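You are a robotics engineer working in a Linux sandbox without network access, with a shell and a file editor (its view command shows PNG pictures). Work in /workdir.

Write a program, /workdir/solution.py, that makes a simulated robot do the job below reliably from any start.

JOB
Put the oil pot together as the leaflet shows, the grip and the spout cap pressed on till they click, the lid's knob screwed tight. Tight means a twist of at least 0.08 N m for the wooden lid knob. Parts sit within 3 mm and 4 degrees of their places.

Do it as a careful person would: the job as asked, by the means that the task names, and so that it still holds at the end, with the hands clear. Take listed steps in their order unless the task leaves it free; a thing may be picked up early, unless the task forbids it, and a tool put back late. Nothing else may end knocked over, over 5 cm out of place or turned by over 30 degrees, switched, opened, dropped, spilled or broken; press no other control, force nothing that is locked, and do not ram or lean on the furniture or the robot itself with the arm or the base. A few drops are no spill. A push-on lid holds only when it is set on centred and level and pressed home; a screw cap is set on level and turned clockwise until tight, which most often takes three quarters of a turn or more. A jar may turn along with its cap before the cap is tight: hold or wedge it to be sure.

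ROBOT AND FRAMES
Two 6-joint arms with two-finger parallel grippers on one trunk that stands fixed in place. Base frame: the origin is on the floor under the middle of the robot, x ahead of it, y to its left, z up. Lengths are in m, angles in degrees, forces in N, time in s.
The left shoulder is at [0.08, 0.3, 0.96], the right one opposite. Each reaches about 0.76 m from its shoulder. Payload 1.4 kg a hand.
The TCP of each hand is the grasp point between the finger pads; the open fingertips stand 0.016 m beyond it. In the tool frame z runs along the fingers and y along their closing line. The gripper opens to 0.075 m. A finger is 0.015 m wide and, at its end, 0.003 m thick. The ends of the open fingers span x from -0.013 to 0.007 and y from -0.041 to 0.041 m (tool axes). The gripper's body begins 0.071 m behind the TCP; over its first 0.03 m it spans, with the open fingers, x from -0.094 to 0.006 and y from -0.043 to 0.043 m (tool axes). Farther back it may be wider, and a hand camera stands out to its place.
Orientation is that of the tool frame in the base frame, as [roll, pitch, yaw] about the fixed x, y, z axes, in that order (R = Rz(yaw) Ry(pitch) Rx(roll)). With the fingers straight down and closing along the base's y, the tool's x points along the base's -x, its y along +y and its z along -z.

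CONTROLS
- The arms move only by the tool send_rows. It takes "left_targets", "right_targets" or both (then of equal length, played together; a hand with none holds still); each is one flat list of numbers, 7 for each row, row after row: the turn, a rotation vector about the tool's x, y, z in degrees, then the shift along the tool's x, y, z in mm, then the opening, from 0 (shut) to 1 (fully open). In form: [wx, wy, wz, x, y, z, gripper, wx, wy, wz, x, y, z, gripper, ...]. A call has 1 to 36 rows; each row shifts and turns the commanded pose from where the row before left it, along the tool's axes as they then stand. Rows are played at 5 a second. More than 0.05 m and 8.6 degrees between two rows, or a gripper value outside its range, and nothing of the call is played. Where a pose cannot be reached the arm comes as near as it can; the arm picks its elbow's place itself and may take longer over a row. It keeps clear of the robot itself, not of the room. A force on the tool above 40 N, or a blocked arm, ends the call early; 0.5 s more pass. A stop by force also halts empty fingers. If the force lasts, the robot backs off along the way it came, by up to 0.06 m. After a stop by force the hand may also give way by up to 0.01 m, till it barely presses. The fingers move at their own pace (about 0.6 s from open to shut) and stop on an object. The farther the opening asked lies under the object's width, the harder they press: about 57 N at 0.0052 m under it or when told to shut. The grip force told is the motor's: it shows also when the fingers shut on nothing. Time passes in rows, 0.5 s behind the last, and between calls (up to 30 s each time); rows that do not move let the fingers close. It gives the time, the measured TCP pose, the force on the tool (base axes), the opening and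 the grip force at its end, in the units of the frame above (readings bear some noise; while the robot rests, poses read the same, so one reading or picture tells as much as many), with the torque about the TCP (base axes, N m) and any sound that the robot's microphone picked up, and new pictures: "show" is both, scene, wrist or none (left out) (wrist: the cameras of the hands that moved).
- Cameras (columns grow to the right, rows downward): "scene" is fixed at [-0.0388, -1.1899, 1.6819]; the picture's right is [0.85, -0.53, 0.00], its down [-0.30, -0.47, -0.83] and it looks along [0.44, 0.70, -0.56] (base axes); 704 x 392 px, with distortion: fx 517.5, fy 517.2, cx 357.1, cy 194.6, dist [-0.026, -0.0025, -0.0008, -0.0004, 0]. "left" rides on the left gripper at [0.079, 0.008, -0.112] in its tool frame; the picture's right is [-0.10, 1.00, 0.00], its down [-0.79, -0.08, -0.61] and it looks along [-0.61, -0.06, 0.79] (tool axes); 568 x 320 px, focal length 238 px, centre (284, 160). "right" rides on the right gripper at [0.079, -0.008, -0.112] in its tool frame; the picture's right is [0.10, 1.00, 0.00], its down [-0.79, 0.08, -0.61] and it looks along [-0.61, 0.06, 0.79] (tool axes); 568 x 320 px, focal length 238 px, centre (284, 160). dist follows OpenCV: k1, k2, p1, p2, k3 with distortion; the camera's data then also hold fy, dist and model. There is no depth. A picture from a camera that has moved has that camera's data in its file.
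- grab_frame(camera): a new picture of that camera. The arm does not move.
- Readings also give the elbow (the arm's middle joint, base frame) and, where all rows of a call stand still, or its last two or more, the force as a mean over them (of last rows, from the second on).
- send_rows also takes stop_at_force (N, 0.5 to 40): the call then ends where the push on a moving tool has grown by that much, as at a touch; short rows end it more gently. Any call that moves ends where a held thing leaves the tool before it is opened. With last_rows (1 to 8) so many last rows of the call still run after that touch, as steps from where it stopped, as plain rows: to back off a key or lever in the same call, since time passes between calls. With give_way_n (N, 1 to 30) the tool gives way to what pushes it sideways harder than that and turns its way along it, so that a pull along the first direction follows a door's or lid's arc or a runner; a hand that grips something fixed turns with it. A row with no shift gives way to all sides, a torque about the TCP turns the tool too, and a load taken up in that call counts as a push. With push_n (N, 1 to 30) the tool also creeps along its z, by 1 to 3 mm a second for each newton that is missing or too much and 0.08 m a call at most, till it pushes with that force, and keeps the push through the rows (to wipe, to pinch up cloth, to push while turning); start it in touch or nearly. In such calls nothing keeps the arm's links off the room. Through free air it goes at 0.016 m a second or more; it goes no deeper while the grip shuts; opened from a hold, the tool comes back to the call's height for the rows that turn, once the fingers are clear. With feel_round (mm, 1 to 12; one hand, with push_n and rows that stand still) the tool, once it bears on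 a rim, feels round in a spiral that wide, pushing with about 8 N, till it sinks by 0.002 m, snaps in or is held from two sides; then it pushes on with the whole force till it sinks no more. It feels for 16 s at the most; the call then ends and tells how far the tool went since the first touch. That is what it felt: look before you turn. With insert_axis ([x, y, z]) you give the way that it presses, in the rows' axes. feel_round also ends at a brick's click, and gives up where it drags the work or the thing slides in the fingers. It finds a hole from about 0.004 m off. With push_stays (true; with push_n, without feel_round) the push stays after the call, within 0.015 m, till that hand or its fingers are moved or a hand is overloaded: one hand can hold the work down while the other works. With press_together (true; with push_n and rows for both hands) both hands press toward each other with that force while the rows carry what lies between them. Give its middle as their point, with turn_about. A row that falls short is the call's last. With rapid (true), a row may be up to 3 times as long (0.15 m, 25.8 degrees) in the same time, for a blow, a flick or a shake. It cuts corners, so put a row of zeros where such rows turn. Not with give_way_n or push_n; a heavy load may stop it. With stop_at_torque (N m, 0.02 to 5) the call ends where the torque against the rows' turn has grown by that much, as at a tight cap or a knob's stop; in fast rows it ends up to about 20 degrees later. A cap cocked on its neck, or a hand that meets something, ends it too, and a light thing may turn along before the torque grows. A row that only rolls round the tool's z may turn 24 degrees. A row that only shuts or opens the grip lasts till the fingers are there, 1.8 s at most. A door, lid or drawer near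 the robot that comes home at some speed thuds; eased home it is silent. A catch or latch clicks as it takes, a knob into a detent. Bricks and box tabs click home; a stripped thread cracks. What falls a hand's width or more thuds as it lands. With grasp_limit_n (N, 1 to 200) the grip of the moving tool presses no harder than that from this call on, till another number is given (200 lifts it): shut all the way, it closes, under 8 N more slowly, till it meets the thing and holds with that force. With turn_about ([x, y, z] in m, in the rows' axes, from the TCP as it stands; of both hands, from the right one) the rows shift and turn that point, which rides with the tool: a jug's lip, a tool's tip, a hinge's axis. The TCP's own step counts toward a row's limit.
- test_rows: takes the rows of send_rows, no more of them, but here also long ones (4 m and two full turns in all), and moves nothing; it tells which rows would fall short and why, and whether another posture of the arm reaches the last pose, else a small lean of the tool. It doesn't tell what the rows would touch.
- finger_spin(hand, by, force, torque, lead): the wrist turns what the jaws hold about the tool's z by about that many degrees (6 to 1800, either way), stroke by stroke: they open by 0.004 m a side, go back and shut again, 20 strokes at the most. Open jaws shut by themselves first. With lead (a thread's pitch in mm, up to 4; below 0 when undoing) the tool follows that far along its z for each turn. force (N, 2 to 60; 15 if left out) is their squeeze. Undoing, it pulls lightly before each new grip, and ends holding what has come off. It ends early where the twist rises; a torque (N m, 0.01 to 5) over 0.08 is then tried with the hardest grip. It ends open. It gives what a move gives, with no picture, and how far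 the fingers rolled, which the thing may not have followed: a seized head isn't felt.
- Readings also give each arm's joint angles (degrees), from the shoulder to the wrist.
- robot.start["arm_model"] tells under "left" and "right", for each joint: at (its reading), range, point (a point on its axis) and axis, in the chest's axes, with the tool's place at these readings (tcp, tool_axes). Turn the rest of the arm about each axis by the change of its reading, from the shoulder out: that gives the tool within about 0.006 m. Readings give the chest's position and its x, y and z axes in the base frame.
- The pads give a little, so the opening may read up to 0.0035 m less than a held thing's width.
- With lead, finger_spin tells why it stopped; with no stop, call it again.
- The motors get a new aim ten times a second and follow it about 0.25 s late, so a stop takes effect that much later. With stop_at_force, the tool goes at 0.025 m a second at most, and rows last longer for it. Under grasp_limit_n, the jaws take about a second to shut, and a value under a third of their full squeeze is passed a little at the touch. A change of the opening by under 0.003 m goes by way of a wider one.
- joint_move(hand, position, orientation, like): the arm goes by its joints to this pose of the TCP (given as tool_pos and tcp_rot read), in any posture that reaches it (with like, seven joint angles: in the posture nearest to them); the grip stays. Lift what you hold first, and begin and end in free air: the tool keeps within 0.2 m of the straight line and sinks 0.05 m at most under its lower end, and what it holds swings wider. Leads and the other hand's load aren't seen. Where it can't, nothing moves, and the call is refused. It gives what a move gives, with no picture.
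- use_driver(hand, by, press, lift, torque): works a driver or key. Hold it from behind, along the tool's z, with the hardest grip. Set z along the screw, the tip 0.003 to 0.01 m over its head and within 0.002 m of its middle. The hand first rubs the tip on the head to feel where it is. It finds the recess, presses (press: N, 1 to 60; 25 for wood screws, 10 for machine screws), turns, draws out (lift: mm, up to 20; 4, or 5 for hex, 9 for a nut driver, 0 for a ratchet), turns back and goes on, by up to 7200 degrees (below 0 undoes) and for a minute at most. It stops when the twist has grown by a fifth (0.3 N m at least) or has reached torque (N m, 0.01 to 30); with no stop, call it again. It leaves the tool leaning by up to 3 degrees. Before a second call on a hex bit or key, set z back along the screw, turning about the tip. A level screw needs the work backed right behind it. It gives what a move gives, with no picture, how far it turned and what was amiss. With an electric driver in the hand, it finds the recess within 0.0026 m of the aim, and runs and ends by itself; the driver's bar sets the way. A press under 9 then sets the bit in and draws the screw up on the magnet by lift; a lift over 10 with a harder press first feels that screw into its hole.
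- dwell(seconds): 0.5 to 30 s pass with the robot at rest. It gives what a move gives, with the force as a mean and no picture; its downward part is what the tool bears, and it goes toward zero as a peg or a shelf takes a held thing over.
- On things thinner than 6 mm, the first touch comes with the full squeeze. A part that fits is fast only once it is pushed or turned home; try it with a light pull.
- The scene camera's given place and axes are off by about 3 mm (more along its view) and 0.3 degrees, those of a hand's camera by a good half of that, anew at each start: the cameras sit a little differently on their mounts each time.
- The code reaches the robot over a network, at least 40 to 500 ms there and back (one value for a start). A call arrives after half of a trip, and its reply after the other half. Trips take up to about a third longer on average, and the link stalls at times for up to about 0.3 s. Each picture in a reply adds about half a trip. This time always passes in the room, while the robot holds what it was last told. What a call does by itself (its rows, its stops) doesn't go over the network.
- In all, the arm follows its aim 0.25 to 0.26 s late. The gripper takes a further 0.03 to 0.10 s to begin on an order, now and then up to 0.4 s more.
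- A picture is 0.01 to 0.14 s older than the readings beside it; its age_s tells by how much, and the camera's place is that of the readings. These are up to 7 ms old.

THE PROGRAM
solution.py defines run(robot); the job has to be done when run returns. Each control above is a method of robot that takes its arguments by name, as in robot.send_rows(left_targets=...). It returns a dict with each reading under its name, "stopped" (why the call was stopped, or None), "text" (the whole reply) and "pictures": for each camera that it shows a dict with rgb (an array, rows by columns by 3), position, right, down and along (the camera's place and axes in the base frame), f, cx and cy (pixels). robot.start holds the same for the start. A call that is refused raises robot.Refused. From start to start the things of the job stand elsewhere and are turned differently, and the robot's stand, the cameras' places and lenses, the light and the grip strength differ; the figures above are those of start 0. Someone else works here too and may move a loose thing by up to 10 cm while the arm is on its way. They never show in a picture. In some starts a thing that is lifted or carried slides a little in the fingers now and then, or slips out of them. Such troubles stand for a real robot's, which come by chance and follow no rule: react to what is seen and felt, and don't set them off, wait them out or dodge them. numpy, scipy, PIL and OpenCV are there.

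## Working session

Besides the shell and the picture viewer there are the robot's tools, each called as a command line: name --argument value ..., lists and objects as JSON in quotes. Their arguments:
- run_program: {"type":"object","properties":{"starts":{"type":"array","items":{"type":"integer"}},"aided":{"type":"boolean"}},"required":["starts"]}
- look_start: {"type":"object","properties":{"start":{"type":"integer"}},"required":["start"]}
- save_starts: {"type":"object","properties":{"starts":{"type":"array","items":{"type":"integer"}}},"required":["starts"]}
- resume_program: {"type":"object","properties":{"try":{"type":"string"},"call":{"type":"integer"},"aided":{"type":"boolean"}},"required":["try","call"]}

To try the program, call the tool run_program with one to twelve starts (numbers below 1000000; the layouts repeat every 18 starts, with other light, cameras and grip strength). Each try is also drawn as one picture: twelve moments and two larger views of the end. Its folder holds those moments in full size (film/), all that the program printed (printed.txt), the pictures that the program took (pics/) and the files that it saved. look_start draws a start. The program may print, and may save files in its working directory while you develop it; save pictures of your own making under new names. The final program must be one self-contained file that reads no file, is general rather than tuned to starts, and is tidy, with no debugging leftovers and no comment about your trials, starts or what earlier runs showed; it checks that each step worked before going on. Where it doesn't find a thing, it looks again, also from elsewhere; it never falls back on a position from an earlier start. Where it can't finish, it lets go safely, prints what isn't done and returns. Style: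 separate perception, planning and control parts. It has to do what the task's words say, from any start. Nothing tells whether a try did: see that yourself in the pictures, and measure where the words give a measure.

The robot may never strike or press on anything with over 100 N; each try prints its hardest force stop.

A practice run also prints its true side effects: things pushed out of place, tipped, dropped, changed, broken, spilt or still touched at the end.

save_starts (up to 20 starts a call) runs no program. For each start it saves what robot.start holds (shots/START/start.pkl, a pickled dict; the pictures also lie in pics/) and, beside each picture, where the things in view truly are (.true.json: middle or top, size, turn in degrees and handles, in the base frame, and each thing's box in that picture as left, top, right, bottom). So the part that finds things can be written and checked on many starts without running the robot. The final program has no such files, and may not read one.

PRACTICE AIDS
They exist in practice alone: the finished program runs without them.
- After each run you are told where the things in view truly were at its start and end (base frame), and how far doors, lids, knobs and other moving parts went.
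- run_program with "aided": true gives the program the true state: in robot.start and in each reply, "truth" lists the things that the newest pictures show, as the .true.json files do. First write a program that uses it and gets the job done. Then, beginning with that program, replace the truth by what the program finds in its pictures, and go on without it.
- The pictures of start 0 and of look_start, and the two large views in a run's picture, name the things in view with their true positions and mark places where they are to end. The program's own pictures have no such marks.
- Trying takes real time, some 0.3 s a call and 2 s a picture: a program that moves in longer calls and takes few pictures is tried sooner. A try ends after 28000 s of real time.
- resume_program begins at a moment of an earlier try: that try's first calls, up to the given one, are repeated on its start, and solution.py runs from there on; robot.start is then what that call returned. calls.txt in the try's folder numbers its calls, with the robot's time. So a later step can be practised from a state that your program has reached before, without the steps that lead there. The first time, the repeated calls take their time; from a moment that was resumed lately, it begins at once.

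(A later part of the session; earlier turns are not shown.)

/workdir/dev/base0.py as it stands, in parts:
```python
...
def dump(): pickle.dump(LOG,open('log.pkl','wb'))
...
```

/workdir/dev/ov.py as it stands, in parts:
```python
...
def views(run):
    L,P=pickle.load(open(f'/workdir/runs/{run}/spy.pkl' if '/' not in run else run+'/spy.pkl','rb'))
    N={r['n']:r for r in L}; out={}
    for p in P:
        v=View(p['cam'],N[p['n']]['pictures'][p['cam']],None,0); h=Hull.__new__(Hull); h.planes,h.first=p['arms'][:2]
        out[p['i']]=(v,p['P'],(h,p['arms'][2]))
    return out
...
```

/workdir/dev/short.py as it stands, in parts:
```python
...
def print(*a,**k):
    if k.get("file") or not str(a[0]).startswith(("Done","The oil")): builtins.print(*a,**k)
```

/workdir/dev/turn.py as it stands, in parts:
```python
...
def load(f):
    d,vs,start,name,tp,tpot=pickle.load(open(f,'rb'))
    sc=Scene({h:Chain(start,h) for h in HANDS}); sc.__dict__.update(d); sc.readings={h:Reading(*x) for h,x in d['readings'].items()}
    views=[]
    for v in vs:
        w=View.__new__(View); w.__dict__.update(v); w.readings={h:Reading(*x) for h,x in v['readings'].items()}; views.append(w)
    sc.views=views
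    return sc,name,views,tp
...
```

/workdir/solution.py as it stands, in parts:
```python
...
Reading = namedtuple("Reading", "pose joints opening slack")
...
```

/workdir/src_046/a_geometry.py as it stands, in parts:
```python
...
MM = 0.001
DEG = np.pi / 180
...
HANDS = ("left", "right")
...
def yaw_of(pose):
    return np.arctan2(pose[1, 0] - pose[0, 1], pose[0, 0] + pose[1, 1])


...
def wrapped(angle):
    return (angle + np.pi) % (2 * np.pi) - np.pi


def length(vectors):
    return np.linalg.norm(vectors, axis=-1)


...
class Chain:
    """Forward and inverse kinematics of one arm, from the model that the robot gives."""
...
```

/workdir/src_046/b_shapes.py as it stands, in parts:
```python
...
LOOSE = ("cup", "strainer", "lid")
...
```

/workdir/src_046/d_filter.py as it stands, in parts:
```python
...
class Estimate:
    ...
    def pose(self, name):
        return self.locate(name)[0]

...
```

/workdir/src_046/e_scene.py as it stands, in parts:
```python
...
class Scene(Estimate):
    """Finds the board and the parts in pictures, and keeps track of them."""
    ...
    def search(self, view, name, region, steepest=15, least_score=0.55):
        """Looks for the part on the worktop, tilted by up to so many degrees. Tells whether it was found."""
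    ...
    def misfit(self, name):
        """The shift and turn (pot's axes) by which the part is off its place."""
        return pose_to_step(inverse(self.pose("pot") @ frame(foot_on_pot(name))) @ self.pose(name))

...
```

View /tmp/m.png

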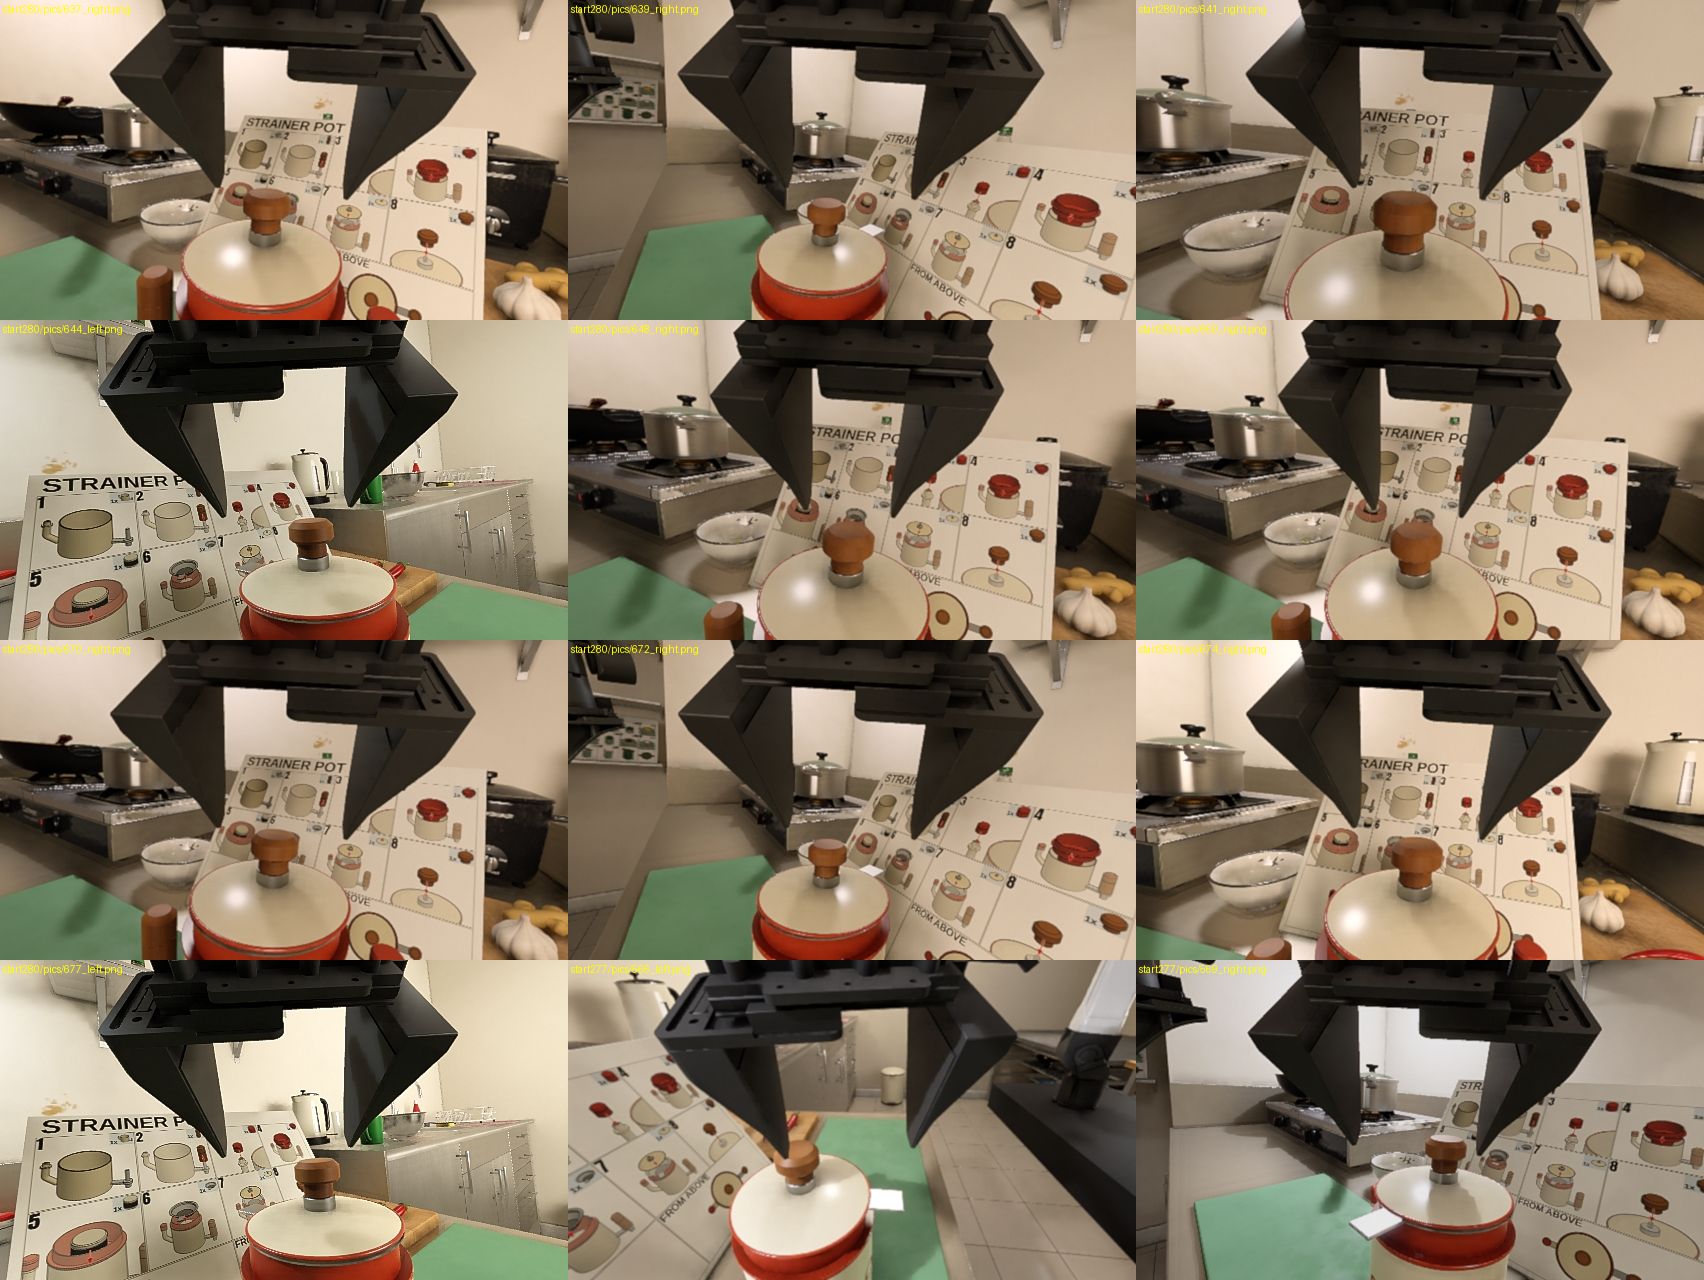

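```bash
cd /workdir && cat > dev/finerr.py <<'E'
import re,glob,sys,numpy as np
np.set_printoptions(precision=1,suppress=True)
E=[];
for f in sorted(sum([glob.glob(f'runs/{r}_start*/trace.txt') for r in sys.argv[1:]],[])):
    t=open(f).read()
    if 'CHECKPOINT step 9' not in t: continue
    t=t.split('CHECKPOINT step 9')[1].split('CHECKPOINT step 10')[0]
    out=[]
    for blk in t.split('inspected lid')[1:]:
        g=lambda n:re.findall(r'SITS %s \[([^\]]*)\] TRUE\[([^\]]*)\] t\d+(?: y(-?\d+))?'%n,blk)
        s,l,c=g('strainer'),g('lid'),g('cup')
        if len(s)<2 or not l: continue
        v=lambda x:np.array(x.split(),float)
        se,st,sy=v(s[1][0]),v(s[1][1]),float(s[1][2]); le,lt=v(l[0][0]),v(l[0][1]); ce,ct=v(c[0][0]),v(c[0][1])
        n=np.linalg.norm
        E.append((n(se[:2]-st[:2]),se[5]-sy,n(le[:2]-lt[:2]),n(ce[:2]-ct[:2]),n(se[:2]),n(st[:2]),n(st[:2]-ct[:2]),n(lt[:2]-st[:2])))
        out.append('turn %.1f/%d str %.1f/%.1f lid %.1f/%.1f cup %.1f/%.1f'%(se[5],sy,n(se[:2]),n(st[:2]),n(le[:2]),n(lt[:2]),n(ce[:2]),n(ct[:2]))+' '+' '.join(re.findall(r'SLID True \w+|PUSHED True',blk)).replace('SLID True ','>'))
    if out: print(f[5:-10].replace('_start','/'),'L%d'%(int(f.split('start')[1].split('/')[0])%18),' | '.join(out[-3:]))
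E=np.array(E); print(len(E),'rms str, turn, lid, cup',np.sqrt((E[:,:4]**2).mean(0)).round(2).tolist(),'max',np.abs(E).max(0).round(1).tolist())
E
python dev/finerr.py 027 028 030 032 033 044 045
```

```text
027/101 L11 turn 1.8/2 str 1.7/0.7 lid 2.6/1.0 cup 1.5/1.4 >lid | turn 2.4/2 str 1.6/0.7 lid 0.4/1.0 cup 1.3/1.4 >strainer | turn 1.2/0 str 0.6/1.1 lid 0.6/1.4 cup 1.3/1.4 
027/125 L17 turn -0.3/0 str 1.3/2.5 lid 2.0/1.2 cup 0.5/1.0 >lid | turn 1.0/0 str 0.9/0.5 lid 0.9/1.0 cup 0.8/1.0 
027/126 L0 turn -1.5/-2 str 1.3/2.1 lid 1.7/2.4 cup 0.8/1.3 >lid | turn -1.2/-2 str 1.0/0.1 lid 0.5/1.2 cup 0.8/1.3 
027/133 L7 turn 0.6/0 str 2.8/4.6 lid 4.7/6.0 cup 1.4/3.0 >lid | turn -0.3/-1 str 2.0/0.9 lid 0.9/0.0 cup 1.4/2.0 
027/136 L10 turn -10.6/-11 str 0.2/1.2 lid 1.1/0.9 cup 1.1/0.8 PUSHED True | turn 0.8/0 str 1.1/1.6 lid 1.1/0.9 cup 2.1/0.8 
027/139 L13 turn 1.4/1 str 3.4/1.5 lid 3.2/3.2 cup 2.1/2.2 >lid | turn 1.3/1 str 3.9/1.5 lid 2.8/3.2 cup 2.0/2.2 >lid | turn 1.9/1 str 4.1/1.7 lid 2.7/2.2 cup 1.9/1.4 
027/142 L16 turn -7.7/-9 str 1.6/3.6 lid 1.9/1.1 cup 1.5/1.9 >strainer | turn 1.0/0 str 1.0/0.8 lid 2.3/1.7 cup 1.6/1.9 >lid | turn 0.7/0 str 0.5/1.1 lid 1.0/1.2 cup 1.3/1.9 
027/150 L6 turn -3.1/-2 str 2.2/2.0 lid 2.7/2.3 cup 1.5/1.0 >strainer | turn 0.8/3 str 0.7/1.4 lid 1.1/1.3 cup 1.4/1.0 
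028/122 L14 turn -2.5/-2 str 0.7/0.2 lid 2.2/1.7 cup 0.7/1.9 >strainer | turn 1.7/2 str 0.4/0.8 lid 2.6/1.7 cup 0.8/1.9 >lid | turn 2.0/2 str 0.4/0.8 lid 0.3/0.6 cup 0.7/1.9 
028/131 L5 turn -2.0/-2 str 2.2/2.1 lid 3.4/2.8 cup 1.3/1.4 >lid | turn -0.3/-2 str 1.7/0.7 lid 0.3/1.4 cup 1.2/1.4 
028/137 L11 turn 3.9/3 str 1.8/1.8 lid 0.9/0.0 cup 1.2/1.0 >strainer | turn 0.8/0 str 0.9/0.5 lid 1.9/1.4 cup 1.2/1.0 >lid | turn 1.2/1 str 0.9/1.3 lid 0.4/1.0 cup 1.1/1.0 
028/143 L17 turn 0.9/2 str 2.4/2.8 lid 2.9/2.1 cup 1.9/1.1 >lid | turn 2.7/1 str 2.2/0.5 lid 0.8/1.1 cup 1.9/2.1 >strainer | turn 1.4/0 str 1.2/0.3 lid 0.6/0.4 cup 1.9/2.1 
028/144 L0 turn -0.4/1 str 3.3/3.7 lid 4.7/5.7 cup 1.9/2.5 >lid | turn 0.6/0 str 2.4/0.5 lid 0.8/0.7 cup 2.1/2.5 
028/146 L2 turn 1.9/1 str 0.7/1.6 lid 1.3/0.9 cup 0.3/0.6 
028/148 L4 turn 1.1/3 str 1.5/2.6 lid 3.1/3.0 cup 1.3/2.1 >lid | turn 3.8/4 str 1.5/1.3 lid 1.1/1.3 cup 1.8/1.2 >strainer | turn 0.4/1 str 0.9/1.3 lid 1.3/1.3 cup 1.8/1.2 
028/151 L7 turn -0.2/-1 str 1.8/1.6 lid 1.7/2.4 cup 1.9/1.6 >lid | turn 0.3/-1 str 2.0/1.9 lid 1.9/1.1 cup 1.9/1.1 
028/155 L11 turn -6.5/-6 str 2.4/3.5 lid 3.9/4.2 cup 1.3/1.4 >strainer | turn 1.3/2 str 1.1/1.6 lid 1.9/2.0 cup 1.3/1.4 >lid | turn 0.9/1 str 1.3/1.3 lid 1.1/1.0 cup 1.3/1.4 
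030/166 L4 turn -3.7/-3 str 1.3/0.8 lid 2.8/2.2 cup 1.6/1.0 >strainer | turn 0.3/1 str 0.9/1.9 lid 3.3/3.4 cup 0.9/1.0 >lid | turn 0.8/1 str 0.4/0.8 lid 0.4/0.8 cup 0.9/1.0 
030/167 L5 turn 1.5/1 str 1.6/1.3 lid 3.0/3.0 cup 0.4/0.0 >lid | turn 2.7/2 str 0.2/1.6 lid 0.7/1.0 cup 0.4/0.0 >strainer | turn 1.0/0 str 1.0/2.1 lid 1.2/1.4 cup 0.4/0.0 
030/168 L6 turn -4.6/-4 str 2.4/3.3 lid 2.2/2.3 cup 2.0/2.0 >strainer | turn 0.7/2 str 1.0/2.2 lid 1.0/1.0 cup 1.8/2.2 
030/169 L7 turn -1.2/-2 str 4.2/4.5 lid 3.0/3.2 cup 1.2/2.0 >lid | turn -2.1/-2 str 0.8/0.7 lid 0.5/0.0 cup 0.9/1.0 
030/170 L8 turn -1.4/-2 str 3.6/2.9 lid 4.5/4.5 cup 1.5/1.0 >lid | turn -1.1/-2 str 1.8/0.7 lid 0.4/1.0 cup 1.5/1.0 
030/171 L9 turn 1.4/1 str 3.0/3.3 lid 3.8/4.2 cup 1.5/1.3 >lid | turn 1.1/0 str 1.6/1.4 lid 1.3/1.0 cup 1.5/1.3 
030/172 L10 turn 1.6/3 str 2.0/2.2 lid 4.1/4.6 cup 1.1/1.1 >lid | turn 2.2/3 str 1.7/0.6 lid 0.6/1.1 cup 1.3/1.1 PUSHED True | turn 1.2/1 str 0.7/1.1 lid 0.6/1.3 cup 1.7/1.1 
030/175 L13 turn -2.0/-2 str 3.0/3.8 lid 3.9/3.2 cup 2.2/2.0 >lid | turn -0.6/-2 str 1.4/1.6 lid 0.4/1.0 cup 2.0/2.0 
030/176 L14 turn -5.4/-5 str 3.8/3.3 lid 2.8/3.1 cup 1.5/1.3 >strainer | turn 1.4/1 str 1.0/1.2 lid 2.8/2.3 cup 1.6/1.3 >lid | turn 1.7/1 str 0.4/1.1 lid 0.8/0.9 cup 1.5/1.3 
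030/178 L16 turn 0.1/0 str 3.2/3.0 lid 3.3/3.1 cup 0.9/1.9 >lid | turn 0.2/-1 str 1.6/0.1 lid 1.7/1.4 cup 1.1/1.9 
032/238 L4 turn -25.3/-24 str 4.1/3.6 lid 5.3/5.7 cup 2.1/2.3 >strainer | turn 0.8/0 str 0.3/1.6 lid 1.1/1.5 cup 1.2/2.3 
032/241 L7 turn 0.5/0 str 3.5/4.0 lid 2.7/3.1 cup 1.4/2.2 >lid | turn -0.6/0 str 1.7/1.3 lid 1.2/2.0 cup 1.3/2.2 
033/10 L10 turn 3.8/3 str 2.9/3.9 lid 2.2/2.8 cup 1.1/1.9 PUSHED True | turn -0.1/-1 str 1.6/2.4 lid 1.3/2.0 cup 0.9/1.9 
033/100 L10 turn 0.7/0 str 2.5/3.1 lid 3.0/3.9 cup 1.2/1.8 >lid | turn 1.0/1 str 1.2/1.8 lid 0.6/0.9 cup 0.5/1.5 
033/11 L11 turn 0.9/1 str 4.2/4.1 lid 3.8/3.2 cup 2.1/1.4 >lid | turn 1.3/1 str 0.7/0.9 lid 0.5/1.4 cup 1.0/0.0 
033/125 L17 turn 0.2/1 str 3.2/4.5 lid 4.0/4.0 cup 1.7/2.1 >lid | turn 0.9/0 str 1.3/0.3 lid 0.9/0.4 cup 1.7/2.1 
033/142 L16 turn -2.3/-2 str 0.7/0.9 lid 2.1/1.4 cup 0.9/1.1 >strainer | turn 1.4/1 str 1.0/1.0 lid 2.3/1.7 cup 0.7/1.1 >lid | turn 1.6/1 str 0.3/0.6 lid 0.9/0.4 cup 0.9/1.1 
033/209 L11 turn 3.2/3 str 3.5/3.1 lid 4.0/4.1 cup 1.8/2.0 >strainer | turn 0.7/0 str 0.4/1.5 lid 2.1/2.2 cup 1.5/1.0 >lid | turn 1.3/1 str 1.2/1.3 lid 0.1/0.0 cup 1.6/2.0 
033/210 L12 turn 0.3/0 str 3.0/2.7 lid 2.1/2.2 cup 0.8/1.0 >lid | turn 0.6/0 str 0.9/1.1 lid 0.7/1.0 cup 1.1/1.0 
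033/230 L14 turn 3.3/2 str 3.4/2.5 lid 2.3/2.1 cup 1.2/0.8 >strainer | turn 1.5/1 str 1.2/0.4 lid 1.5/1.2 cup 1.7/0.8 
033/236 L2 turn 1.1/2 str 2.3/3.5 lid 1.8/2.6 cup 0.5/0.7 >lid | turn 1.0/2 str 0.7/1.5 lid 0.5/0.7 cup 0.6/0.7 
033/238 L4 turn -1.8/-3 str 3.2/3.4 lid 3.5/3.0 cup 2.4/2.0 >lid | turn -1.2/-3 str 0.7/1.2 lid 2.5/2.5 cup 1.0/1.2 >lid | turn -0.8/-3 str 0.5/1.2 lid 0.4/0.5 cup 0.8/0.5 
033/241 L7 turn 0.4/0 str 2.6/3.6 lid 1.9/3.2 cup 0.5/1.0 >lid | turn -0.6/0 str 0.6/0.5 lid 2.5/2.2 cup 0.9/1.0 >lid | turn -0.3/-1 str 1.2/1.3 lid 2.0/1.4 cup 0.6/1.4 
033/4 L4 turn -21.2/-19 str 2.6/1.8 lid 3.3/3.2 cup 1.6/2.3 >strainer | turn 1.6/1 str 1.7/2.6 lid 1.7/2.0 cup 0.8/1.0 >lid | turn 0.9/1 str 0.6/2.2 lid 1.3/1.6 cup 0.7/1.0 
044/11 L11 turn 2.0/2 str 4.0/3.8 lid 4.6/4.5 cup 1.7/2.2 >lid | turn 2.4/1 str 0.7/0.9 lid 1.0/0.0 cup 0.7/1.0 >strainer | turn 1.1/1 str 1.5/0.5 lid 1.8/1.0 cup 0.6/1.0 
044/209 L11 turn -3.6/-3 str 3.2/3.6 lid 3.2/3.0 cup 1.9/2.0 >strainer | turn 1.2/2 str 1.7/1.6 lid 1.6/1.4 cup 1.9/2.0 >lid | turn 2.2/2 str 0.5/0.7 lid 0.7/0.0 cup 1.9/1.0 
044/238 L4 turn -5.4/-5 str 3.3/2.9 lid 4.6/4.7 cup 1.8/1.6 >strainer | turn 1.1/1 str 0.3/0.8 lid 2.7/2.5 cup 2.0/1.6 >lid | turn 1.8/2 str 0.9/1.0 lid 1.1/2.0 cup 1.9/1.6 
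044/241 L7 turn 4.4/4 str 3.9/4.4 lid 2.9/3.1 cup 0.9/1.9 >strainer | turn 0.9/0 str 1.1/2.6 lid 0.5/1.0 cup 0.9/1.9 
044/250 L16 turn 4.5/3 str 3.9/4.4 lid 4.6/5.1 cup 1.7/2.2 >strainer | turn 0.6/0 str 0.4/0.8 lid 1.5/1.4 cup 0.3/0.6 
044/253 L1 turn 2.9/3 str 3.1/2.5 lid 2.4/2.7 cup 1.0/0.9 >strainer | turn 0.6/0 str 0.8/0.4 lid 1.9/1.5 cup 1.3/0.9 >lid | turn -0.0/0 str 0.5/0.4 lid 1.8/2.0 cup 0.9/0.9 
044/8 L8 turn -2.3/-3 str 3.8/3.4 lid 4.1/5.0 cup 1.6/1.4 >strainer | turn 1.3/1 str 1.1/1.3 lid 2.1/2.2 cup 1.6/1.4 >lid | turn 0.4/0 str 0.6/0.5 lid 0.9/1.0 cup 1.9/1.4 
045/10 L10 turn -1.8/-2 str 2.6/3.1 lid 3.1/3.4 cup 1.0/2.0 >lid | turn -2.9/-3 str 0.8/1.6 lid 1.0/0.2 cup 0.0/1.1 PUSHED True | turn -1.7/-1 str 0.9/1.7 lid 0.9/0.9 cup 0.3/1.1 
129 rms str, turn, lid, cup [1.26, 0.85, 0.74, 0.84] max [2.9, 2.2, 1.7, 1.6, 4.2, 4.6, 3.1, 2.7]
```

```bash
cd /workdir && grep -l "ops.pkl" dev/*.py; cat dev/e4.py 2>/dev/null | head -60; sed -n 116,172p src/c_vision.py; ls runs/0{27,28,30,32,33,44,45}_start*/spy.pkl | wc -l; ls runs/0{27,28,30,32,33,44,45}_start*/ops.pkl | wc -l
```

```text
dev/held.py
dev/per.py
dev/spy.py
np.set_printoptions(suppress=True,linewidth=200,precision=2)
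def run(robot):
    see(robot.start); keep(robot.start,'start')
    A={h:Arm(robot,h) for h in ('left','right')}
    def shot(a,p,R,tag):
        r=a.go(p,R,hold=2,tag=tag)
        if r is None: return
        r2=a.go(a.p,a.R,hold=0,show='wrist',tag=tag)
        print(tag,(pose(r2,a.h)[0]-pose(r,a.h)[0])*1000,round(r2['time_s']-r['time_s'],2))
    for a in A.values():
        a.go([0.30,a.p[1],0.98],ori(0,5)); shot(a,[0.28,a.base[1]*1.3,1.0],ori(np.sign(a.base[1])*20,5),'park')
    r=robot.grab_frame(camera='scene'); print(list(r)); see(keep(r,'scene'))
    for h,names in (('right',['wooden lid knob','charcoal cartridge','mesh strainer','oil pot']),('left',['oil pot lid','filter cup','oil pot'])):
        a=A[h]
        names=names+[n for n in ('spout cap','wooden grip') if (TR[n]['centre'][1]>0)==(h=='left')]
        for yaw in (-20,10,40):
            yaw*=-np.sign(a.base[1])
            shot(a,[a.base[0]+0.33*np.cos(np.radians(yaw)),a.base[1]+0.33*np.sin(np.radians(yaw)),0.99],ori(yaw,4),'survey')
        for n in names:
            c=np.array(TR[n]['centre']); top=TR[n]['foot_top_z'][1]; az=a.az(c)
            hi=np.r_[c[:2],0.95]; t=a.mintilt(hi,t0=10)
            shot(a,hi,ori(az,t+3),n+' hi')
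            c=np.array(TR[n]['centre'])
            lo=np.r_[c[:2],top+0.035]; t2=a.mintilt(lo)
            shot(a,lo,ori(az,t2),n+' lo')
            if n in('oil pot','mesh strainer','oil pot lid','filter cup'):
                back=-0.04*np.array([np.cos(np.radians(az)),np.sin(np.radians(az)),0])
                for d in (-30,30): shot(a,lo+back+[0,0,0.01],ori(az+d,max(t2+10,25)),n+' side')
                shot(a,lo+back,ori(az,max(t2+10,45)),n+' flat')
            else: shot(a,lo,ori(az,max(t2+10,35)),n+' side')
            a.go(hi,ori(az,t+3),tag=n+' hi')
        shot(a,[0.28,a.base[1]*1.3,1.0],ori(np.sign(a.base[1])*20,5),'park')
    dump()
def select(edges, keep):
    return Edges(*(column[keep] for column in edges))


def expected_steps(edges):
    """Signs of the steps in hue and in lightness across each edge, 0 where they are not known."""
    change = HUE[edges.sides[:, 1]] - HUE[edges.sides[:, 0]]
    hole = edges.sides == HOLE
    darker = hole | (edges.sides == BLACK) & (edges.sides[:, ::-1] == CREAM)
    return np.sign(change) * (np.abs(change) > 0.2) * ~(edges.ring | hole.any(1)), 1.0 * darker[:, 0] - darker[:, 1]


def is_telling(edges):
    hue_sign, light_sign = expected_steps(edges)
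    return (hue_sign != 0) | (light_sign != 0) | edges.ring


def edge_strength(edges, before, middle, after):
    """From 0 to 1, how well the colours across each edge (edges by trials by 3) match what it should show."""
    hue_sign, light_sign = (sign[:, None] for sign in expected_steps(edges))
    hue_before, hue_after = hue(before), hue(after)
    light_step = lightness(after) - lightness(before)
    warm = HUE[edges.sides].max(1)[:, None]
    warm_seen = np.maximum(hue_before, hue_after)
    by_hue = np.clip(hue_sign * (hue_after - hue_before) / (0.14 + 0.22 * warm) - 0.3, 0, 1)
    by_hue *= np.where(warm > 0.2, warm_seen > 0.1 * warm, np.abs(warm_seen) < 0.28)
    by_light = np.clip(light_sign * light_step / 0.4 - 0.3, 0, 1)
    by_shade = np.clip(np.abs(light_step) / 0.25 - 0.25, 0, 0.7)
    redder = (hue(middle) - warm_seen) * (0.5 + middle[..., 1] / 150)  # glare makes the ring pale
    by_ring = np.clip(redder / 0.06 - 0.2, 0, 1) * (hue(middle) > -0.06)
    return np.where(edges.ring[:, None], by_ring, np.where(hue_sign, by_hue, np.where(light_sign, by_light, by_shade)))


def edge_candidates(view, shape, edges, reach):
    """Offsets (px) along each edge's normal at which the picture has such an edge, and their strengths."""
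    pad = 10
    offsets = np.arange(-2 * reach - pad, 2 * reach + pad + 1) / 2
    across = edges.pixels[:, None] + offsets[:, None] * edges.normals[:, None]
    along = (edges.normals[:, ::-1] * [1, -1])[:, None]
    colours = sum(view.colours(across + k * along) for k in (-1, 0, 1)) / 3
    slopes = gaussian_filter1d(colours, 1.3, axis=1, order=1)
    colours = gaussian_filter1d(colours, 0.7, axis=1)
    rows, columns = np.arange(len(across))[:, None], np.arange(pad - 1, len(offsets) - pad + 1)
    response = length(slopes)[:, columns]
    half = np.zeros((len(across), 1), int)
    if edges.ring.any():
        half[edges.ring, 0] = np.clip(np.round(edges.scale[edges.ring] * shape.ring[2]), 2, 5)
        redder = slopes[..., 0] - slopes[..., 1]
        both = np.sqrt(np.maximum(redder[rows, columns - half], 0) * np.maximum(-redder[rows, columns + half], 0))
        response = np.where(edges.ring[:, None], both, response)
    left, middle, right = response[:, :-2], response[:, 1:-1], response[:, 2:]
    peak = (middle > left) & (middle >= right)
    columns = columns[1:-1]
    before, after = colours[rows, columns - half - 3], colours[rows, columns + half + 3]
    strength = edge_strength(edges, before, colours[:, columns], after)
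    return offsets[columns] + peak * 0.25 * (right - left) / np.maximum(2 * middle - left - right, 1e-6), strength * peak

51
51
```

```bash
cd /workdir && export OMP_NUM_THREADS=1 && cat > dev/topprep.py <<'E'
# extracts the last phase (from the step-9 checkpoint) of aided runs into small files
import pickle,glob,re,sys,os
sys.path.insert(0,'/workdir')
os.makedirs('dev/tops',exist_ok=True)
for f in sorted(sum([glob.glob(f'runs/{r}_start*/trace.txt') for r in sys.argv[1:]],[])):
    m=re.search(r'\[(\d+) .*CHECKPOINT step 9',open(f).read())
    if not m: continue
    d=f[:-10]; n=int(m.group(1)); ck=pickle.load(open(f'{d}/ck_{n}.pkl','rb'))
    L,P=pickle.load(open(f'{d}/spy.pkl','rb')); ops=pickle.load(open(f'{d}/ops.pkl','rb'))
    if not any(r.get('truth') for r in L[-5:]): continue
    pickle.dump(dict(ck=ck,L={r['n']:r for r in L if r['n']>n},ops=[o for o in ops if o[2]>n],nviews=sum(o[0]=='add_view' and o[2]<=n for o in ops)),open('dev/tops/'+d[5:]+'.pkl','wb'))
E
python dev/topprep.py 027 028 030 032 033 044 045; ls dev/tops | wc -l; python - <<'E'
import pickle
for r in ('027_start101','044_start8'):
    d=pickle.load(open(f'dev/tops/{r}.pkl','rb')); print(list(d['ck']['scene']),len(d['ck']['scene']['mean'])); print([(o[0],o[2]) for o in d['ops'] if o[0]!='note'][:26])
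E
cat > dev/top.py <<'E'
import pickle,glob,sys,os,time
for f in sorted(glob.glob('/workdir/src/[a-z]_*.py')): exec(compile(open(f).read(),f,'exec'))
for a in sys.argv[1:]:
    if a.endswith('.py'): exec(open(a).read())
    elif '=' in a: exec(a)
np.set_printoptions(suppress=True,linewidth=200,precision=1)
TN={'pot':'oil pot','cup':'filter cup','lid':'oil pot lid','strainer':'mesh strainer','grip':'wooden grip','cap':'spout cap'}
def truth(T):
    p=T[TN['pot']]; yaw=p['yaw']*DEG; c=lambda n:np.array(T[TN[n]]['centre'][:2])
    y2=np.arctan2(*(c('grip')-c('cap'))[::-1]); fresh=abs(wrapped(y2-yaw))<0.8*DEG
    if fresh: yaw=yaw+np.clip(wrapped(y2-yaw),-.5*DEG,.5*DEG)
    u=np.array([np.cos(yaw),np.sin(yaw)]); ax=c('pot')-6.9*MM*u
    more=[c('grip')-97*MM*u,c('cap')+84.2*MM*u]
    ax=np.mean([ax]+[m for m in more if length(m-ax)<1.3*MM],0)
    sy=T[TN['strainer']]['yaw']*DEG; R=np.array([u,[-u[1],u[0]]])
    return np.r_[R@(c('cup')-ax)/MM,R@(c('strainer')+13.5*MM*np.array([-np.sin(sy),np.cos(sy)])-ax)/MM,R@(c('lid')-ax)/MM,wrapped(sy-yaw)/DEG],yaw
def one(f,hook=None):
    d=pickle.load(open(f,'rb')); ck=d['ck']; out=[]
    sc=Scene({h:Chain(ck['start'],h) for h in HANDS})
    for k,v in ck['scene'].items(): setattr(sc,k,v)
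    sc.readings={h:Reading(*ck['readings'][h]) for h in HANDS}; T=dict(ck['truth'])
    for name,args,n,_ in d['ops']:
        a=[(sc.views[x[1]-d['nviews']] if x[0]=='view' else [sc.views[i-d['nviews']] for i in x[1]] if x[0]=='views' else d['L'][n]) if isinstance(x,tuple) else x for x in args]
        for t in d['L'][n].get('truth') or []: T[t['name']]=t
        if name=='add_view': a[1]=a[1]['pictures'][a[0]]
        if name=='find_turn' and a[0]=='strainer': name='find_tab'
        if name=='search_missing': continue
        r=getattr(sc,name)(*a)
        if name=='find_tab' and r:
            t,yaw=truth(T); e=np.r_[np.concatenate([sc.misfit(p)[:2] for p in LOOSE])/MM,sc.misfit('strainer')[5]/DEG]
            out.append(np.r_[e-t,wrapped(yaw_of(sc.pose('pot'))-yaw)/DEG,e,t,n])
            if hook: hook(sc,a[0],out[-1])
    return out
if __name__=='__main__':
    from multiprocessing import Pool
    fs=sorted(glob.glob('/workdir/dev/tops/*.pkl')); t0=time.time()
    R=Pool(2).map(one,fs,1); E=np.array(sum(R,[])); who=[f[-16:-4].split('/')[-1] for f,r in zip(fs,R) for _ in r]
    pickle.dump((E,who),open('/tmp/top.pkl','wb'))
    print(sys.argv[1:],len(E),'%.0fs'%(time.time()-t0),'cup xy, str xy, lid xy, turn, potyaw: mean',E[:,:8].mean(0).round(2).tolist(),'rms',np.sqrt((E[:,:8]**2).mean(0)).round(2).tolist(),'max',np.abs(E[:,:8]).max(0).round(1).tolist())
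    if '-v' in sys.argv:
        for i in np.argsort(-np.maximum(length(E[:,2:4])/3,np.abs(E[:,6])/4))[:8]: print(who[i],int(E[i,-1]),E[i,:8],'true',E[i,15:22])
E
python dev/top.py -v
```

```text
49
['mean', 'covariance', 'local', 'carrier', 'board', 'unsure', 'doubts', 'dropped', 'mishaps'] 108
[('add_view', 515), ('study', 515), ('add_view', 517), ('study', 517), ('add_view', 519), ('study', 519), ('add_view', 522), ('study', 522), ('find_turn', 522), ('add_view', 524), ('study', 524), ('add_view', 526), ('study', 526), ('leave_shifted', 544), ('make_sure', 547), ('add_view', 550), ('study', 550), ('add_view', 552), ('study', 552), ('add_view', 554), ('study', 554), ('add_view', 557), ('study', 557), ('find_turn', 557), ('add_view', 559), ('study', 559)]
['mean', 'covariance', 'local', 'carrier', 'board', 'unsure', 'doubts', 'dropped', 'mishaps'] 108
[('add_view', 428), ('study', 428), ('add_view', 430), ('study', 430), ('add_view', 432), ('study', 432), ('add_view', 435), ('study', 435), ('find_tab', 435), ('add_view', 438), ('study', 438), ('add_view', 440), ('study', 440), ('leave_shifted', 453), ('make_sure', 455), ('add_view', 457), ('study', 457), ('add_view', 459), ('study', 459), ('add_view', 461), ('study', 461), ('add_view', 464), ('study', 464), ('find_tab', 464), ('add_view', 467), ('study', 467)]multiprocessing.pool.RemoteTraceback: 
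"""
Traceback (most recent call last):
  File "/workdir/dev/top.py", line 28, in one
    r=getattr(sc,name)(*a)
TypeError: Scene.find_tab() takes 2 positional arguments but 3 were given
"""

The above exception was the direct cause of the following exception:

Traceback (most recent call last):
  File "/workdir/dev/top.py", line 37, in <module>
    R=Pool(2).map(one,fs,1); E=np.array(sum(R,[])); who=[f[-16:-4].split('/')[-1] for f,r in zip(fs,R) for _ in r]
TypeError: Scene.find_tab() takes 2 positional arguments but 3 were given
```

```bash
cd /workdir && md5sum solution.py solution_046.py && ls dev && cat dev/top.py && cat dev/topprep.py && wc -l src/*
```

```text
5e4d434def059ecad608bd3cfbfdb751  solution.py
5e4d434def059ecad608bd3cfbfdb751  solution_046.py
all.sh
ba0.py
base0.py
boxfit.py
calls.py
clean.py
cupoff.py
drop.py
dry.py
e1.py
e2.py
e3.py
e4.py
edit.py
em.py
exp.py
fin.sh
finerr.py
fit0.py
flip.py
fr.py
geo.py
geolib.py
held.py
jba.pkl
jba.py
kin.py
lie.py
lies
light.py
lm.py
meas.py
near.py
off.py
ov.py
par.json
patch.py
patch017.py
patch_old.py
per.py
pot.py
replay.py
resume.txt
s5.py
sb.sh
scr.sh
seat.py
seekpics.py
short.py
spy.py
spy_old.py
stiff.py
stiff2.npy
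stiff2.py
strokes.py
sur.py
t1.py
t2.py
t3.py
t4.py
t5.py
t6.py
t7.py
t8.py
t9.py
top.py
topprep.py
tops
torq.py
turn.py
turns
upto2.py
x1.py
x2.py
x3.py
x4.py
zoom.py
import pickle,glob,sys,os,time
for f in sorted(glob.glob('/workdir/src/[a-z]_*.py')): exec(compile(open(f).read(),f,'exec'))
for a in sys.argv[1:]:
    if a.endswith('.py'): exec(open(a).read())
    elif '=' in a: exec(a)
np.set_printoptions(suppress=True,linewidth=200,precision=1)
TN={'pot':'oil pot','cup':'filter cup','lid':'oil pot lid','strainer':'mesh strainer','grip':'wooden grip','cap':'spout cap'}
def truth(T):
    p=T[TN['pot']]; yaw=p['yaw']*DEG; c=lambda n:np.array(T[TN[n]]['centre'][:2])
    y2=np.arctan2(*(c('grip')-c('cap'))[::-1]); fresh=abs(wrapped(y2-yaw))<0.8*DEG
    if fresh: yaw=yaw+np.clip(wrapped(y2-yaw),-.5*DEG,.5*DEG)
    u=np.array([np.cos(yaw),np.sin(yaw)]); ax=c('pot')-6.9*MM*u
    more=[c('grip')-97*MM*u,c('cap')+84.2*MM*u]
    ax=np.mean([ax]+[m for m in more if length(m-ax)<1.3*MM],0)
    sy=T[TN['strainer']]['yaw']*DEG; R=np.array([u,[-u[1],u[0]]])
    return np.r_[R@(c('cup')-ax)/MM,R@(c('strainer')+13.5*MM*np.array([-np.sin(sy),np.cos(sy)])-ax)/MM,R@(c('lid')-ax)/MM,wrapped(sy-yaw)/DEG],yaw
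def one(f,hook=None):
    d=pickle.load(open(f,'rb')); ck=d['ck']; out=[]
    sc=Scene({h:Chain(ck['start'],h) for h in HANDS})
    for k,v in ck['scene'].items(): setattr(sc,k,v)
    sc.readings={h:Reading(*ck['readings'][h]) for h in HANDS}; T=dict(ck['truth'])
    for name,args,n,_ in d['ops']:
        a=[(sc.views[x[1]-d['nviews']] if x[0]=='view' else [sc.views[i-d['nviews']] for i in x[1]] if x[0]=='views' else d['L'][n]) if isinstance(x,tuple) else x for x in args]
        for t in d['L'][n].get('truth') or []: T[t['name']]=t
        if name=='add_view': a[1]=a[1]['pictures'][a[0]]
        if name=='find_turn' and a[0]=='strainer': name='find_tab'
        if name=='search_missing': continue
        r=getattr(sc,name)(*a)
        if name=='find_tab' and r:
            t,yaw=truth(T); e=np.r_[np.concatenate([sc.misfit(p)[:2] for p in LOOSE])/MM,sc.misfit('strainer')[5]/DEG]
            out.append(np.r_[e-t,wrapped(yaw_of(sc.pose('pot'))-yaw)/DEG,e,t,n])
            if hook: hook(sc,a[0],out[-1])
    return out
if __name__=='__main__':
    from multiprocessing import Pool
    fs=sorted(glob.glob('/workdir/dev/tops/*.pkl')); t0=time.time()
    R=Pool(2).map(one,fs,1); E=np.array(sum(R,[])); who=[f[-16:-4].split('/')[-1] for f,r in zip(fs,R) for _ in r]
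    pickle.dump((E,who),open('/tmp/top.pkl','wb'))
    print(sys.argv[1:],len(E),'%.0fs'%(time.time()-t0),'cup xy, str xy, lid xy, turn, potyaw: mean',E[:,:8].mean(0).round(2).tolist(),'rms',np.sqrt((E[:,:8]**2).mean(0)).round(2).tolist(),'max',np.abs(E[:,:8]).max(0).round(1).tolist())
    if '-v' in sys.argv:
        for i in np.argsort(-np.maximum(length(E[:,2:4])/3,np.abs(E[:,6])/4))[:8]: print(who[i],int(E[i,-1]),E[i,:8],'true',E[i,15:22])
# extracts the last phase (from the step-9 checkpoint) of aided runs into small files
import pickle,glob,re,sys,os
sys.path.insert(0,'/workdir')
os.makedirs('dev/tops',exist_ok=True)
for f in sorted(sum([glob.glob(f'runs/{r}_start*/trace.txt') for r in sys.argv[1:]],[])):
    m=re.search(r'\[(\d+) .*CHECKPOINT step 9',open(f).read())
    if not m: continue
    d=f[:-10]; n=int(m.group(1)); ck=pickle.load(open(f'{d}/ck_{n}.pkl','rb'))
    L,P=pickle.load(open(f'{d}/spy.pkl','rb')); ops=pickle.load(open(f'{d}/ops.pkl','rb'))
    if not any(r.get('truth') for r in L[-5:]): continue
    pickle.dump(dict(ck=ck,L={r['n']:r for r in L if r['n']>n},ops=[o for o in ops if o[2]>n],nviews=sum(o[0]=='add_view' and o[2]<=n for o in ops)),open('dev/tops/'+d[5:]+'.pkl','wb'))
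   294 src/a_geometry.py
    95 src/b_shapes.py
   299 src/c_vision.py
   176 src/d_filter.py
   443 src/e_scene.py
   405 src/f_planning.py
   194 src/g_arm.py
   164 src/h_lookout.py
   363 src/i_job.py
  2433 total
```

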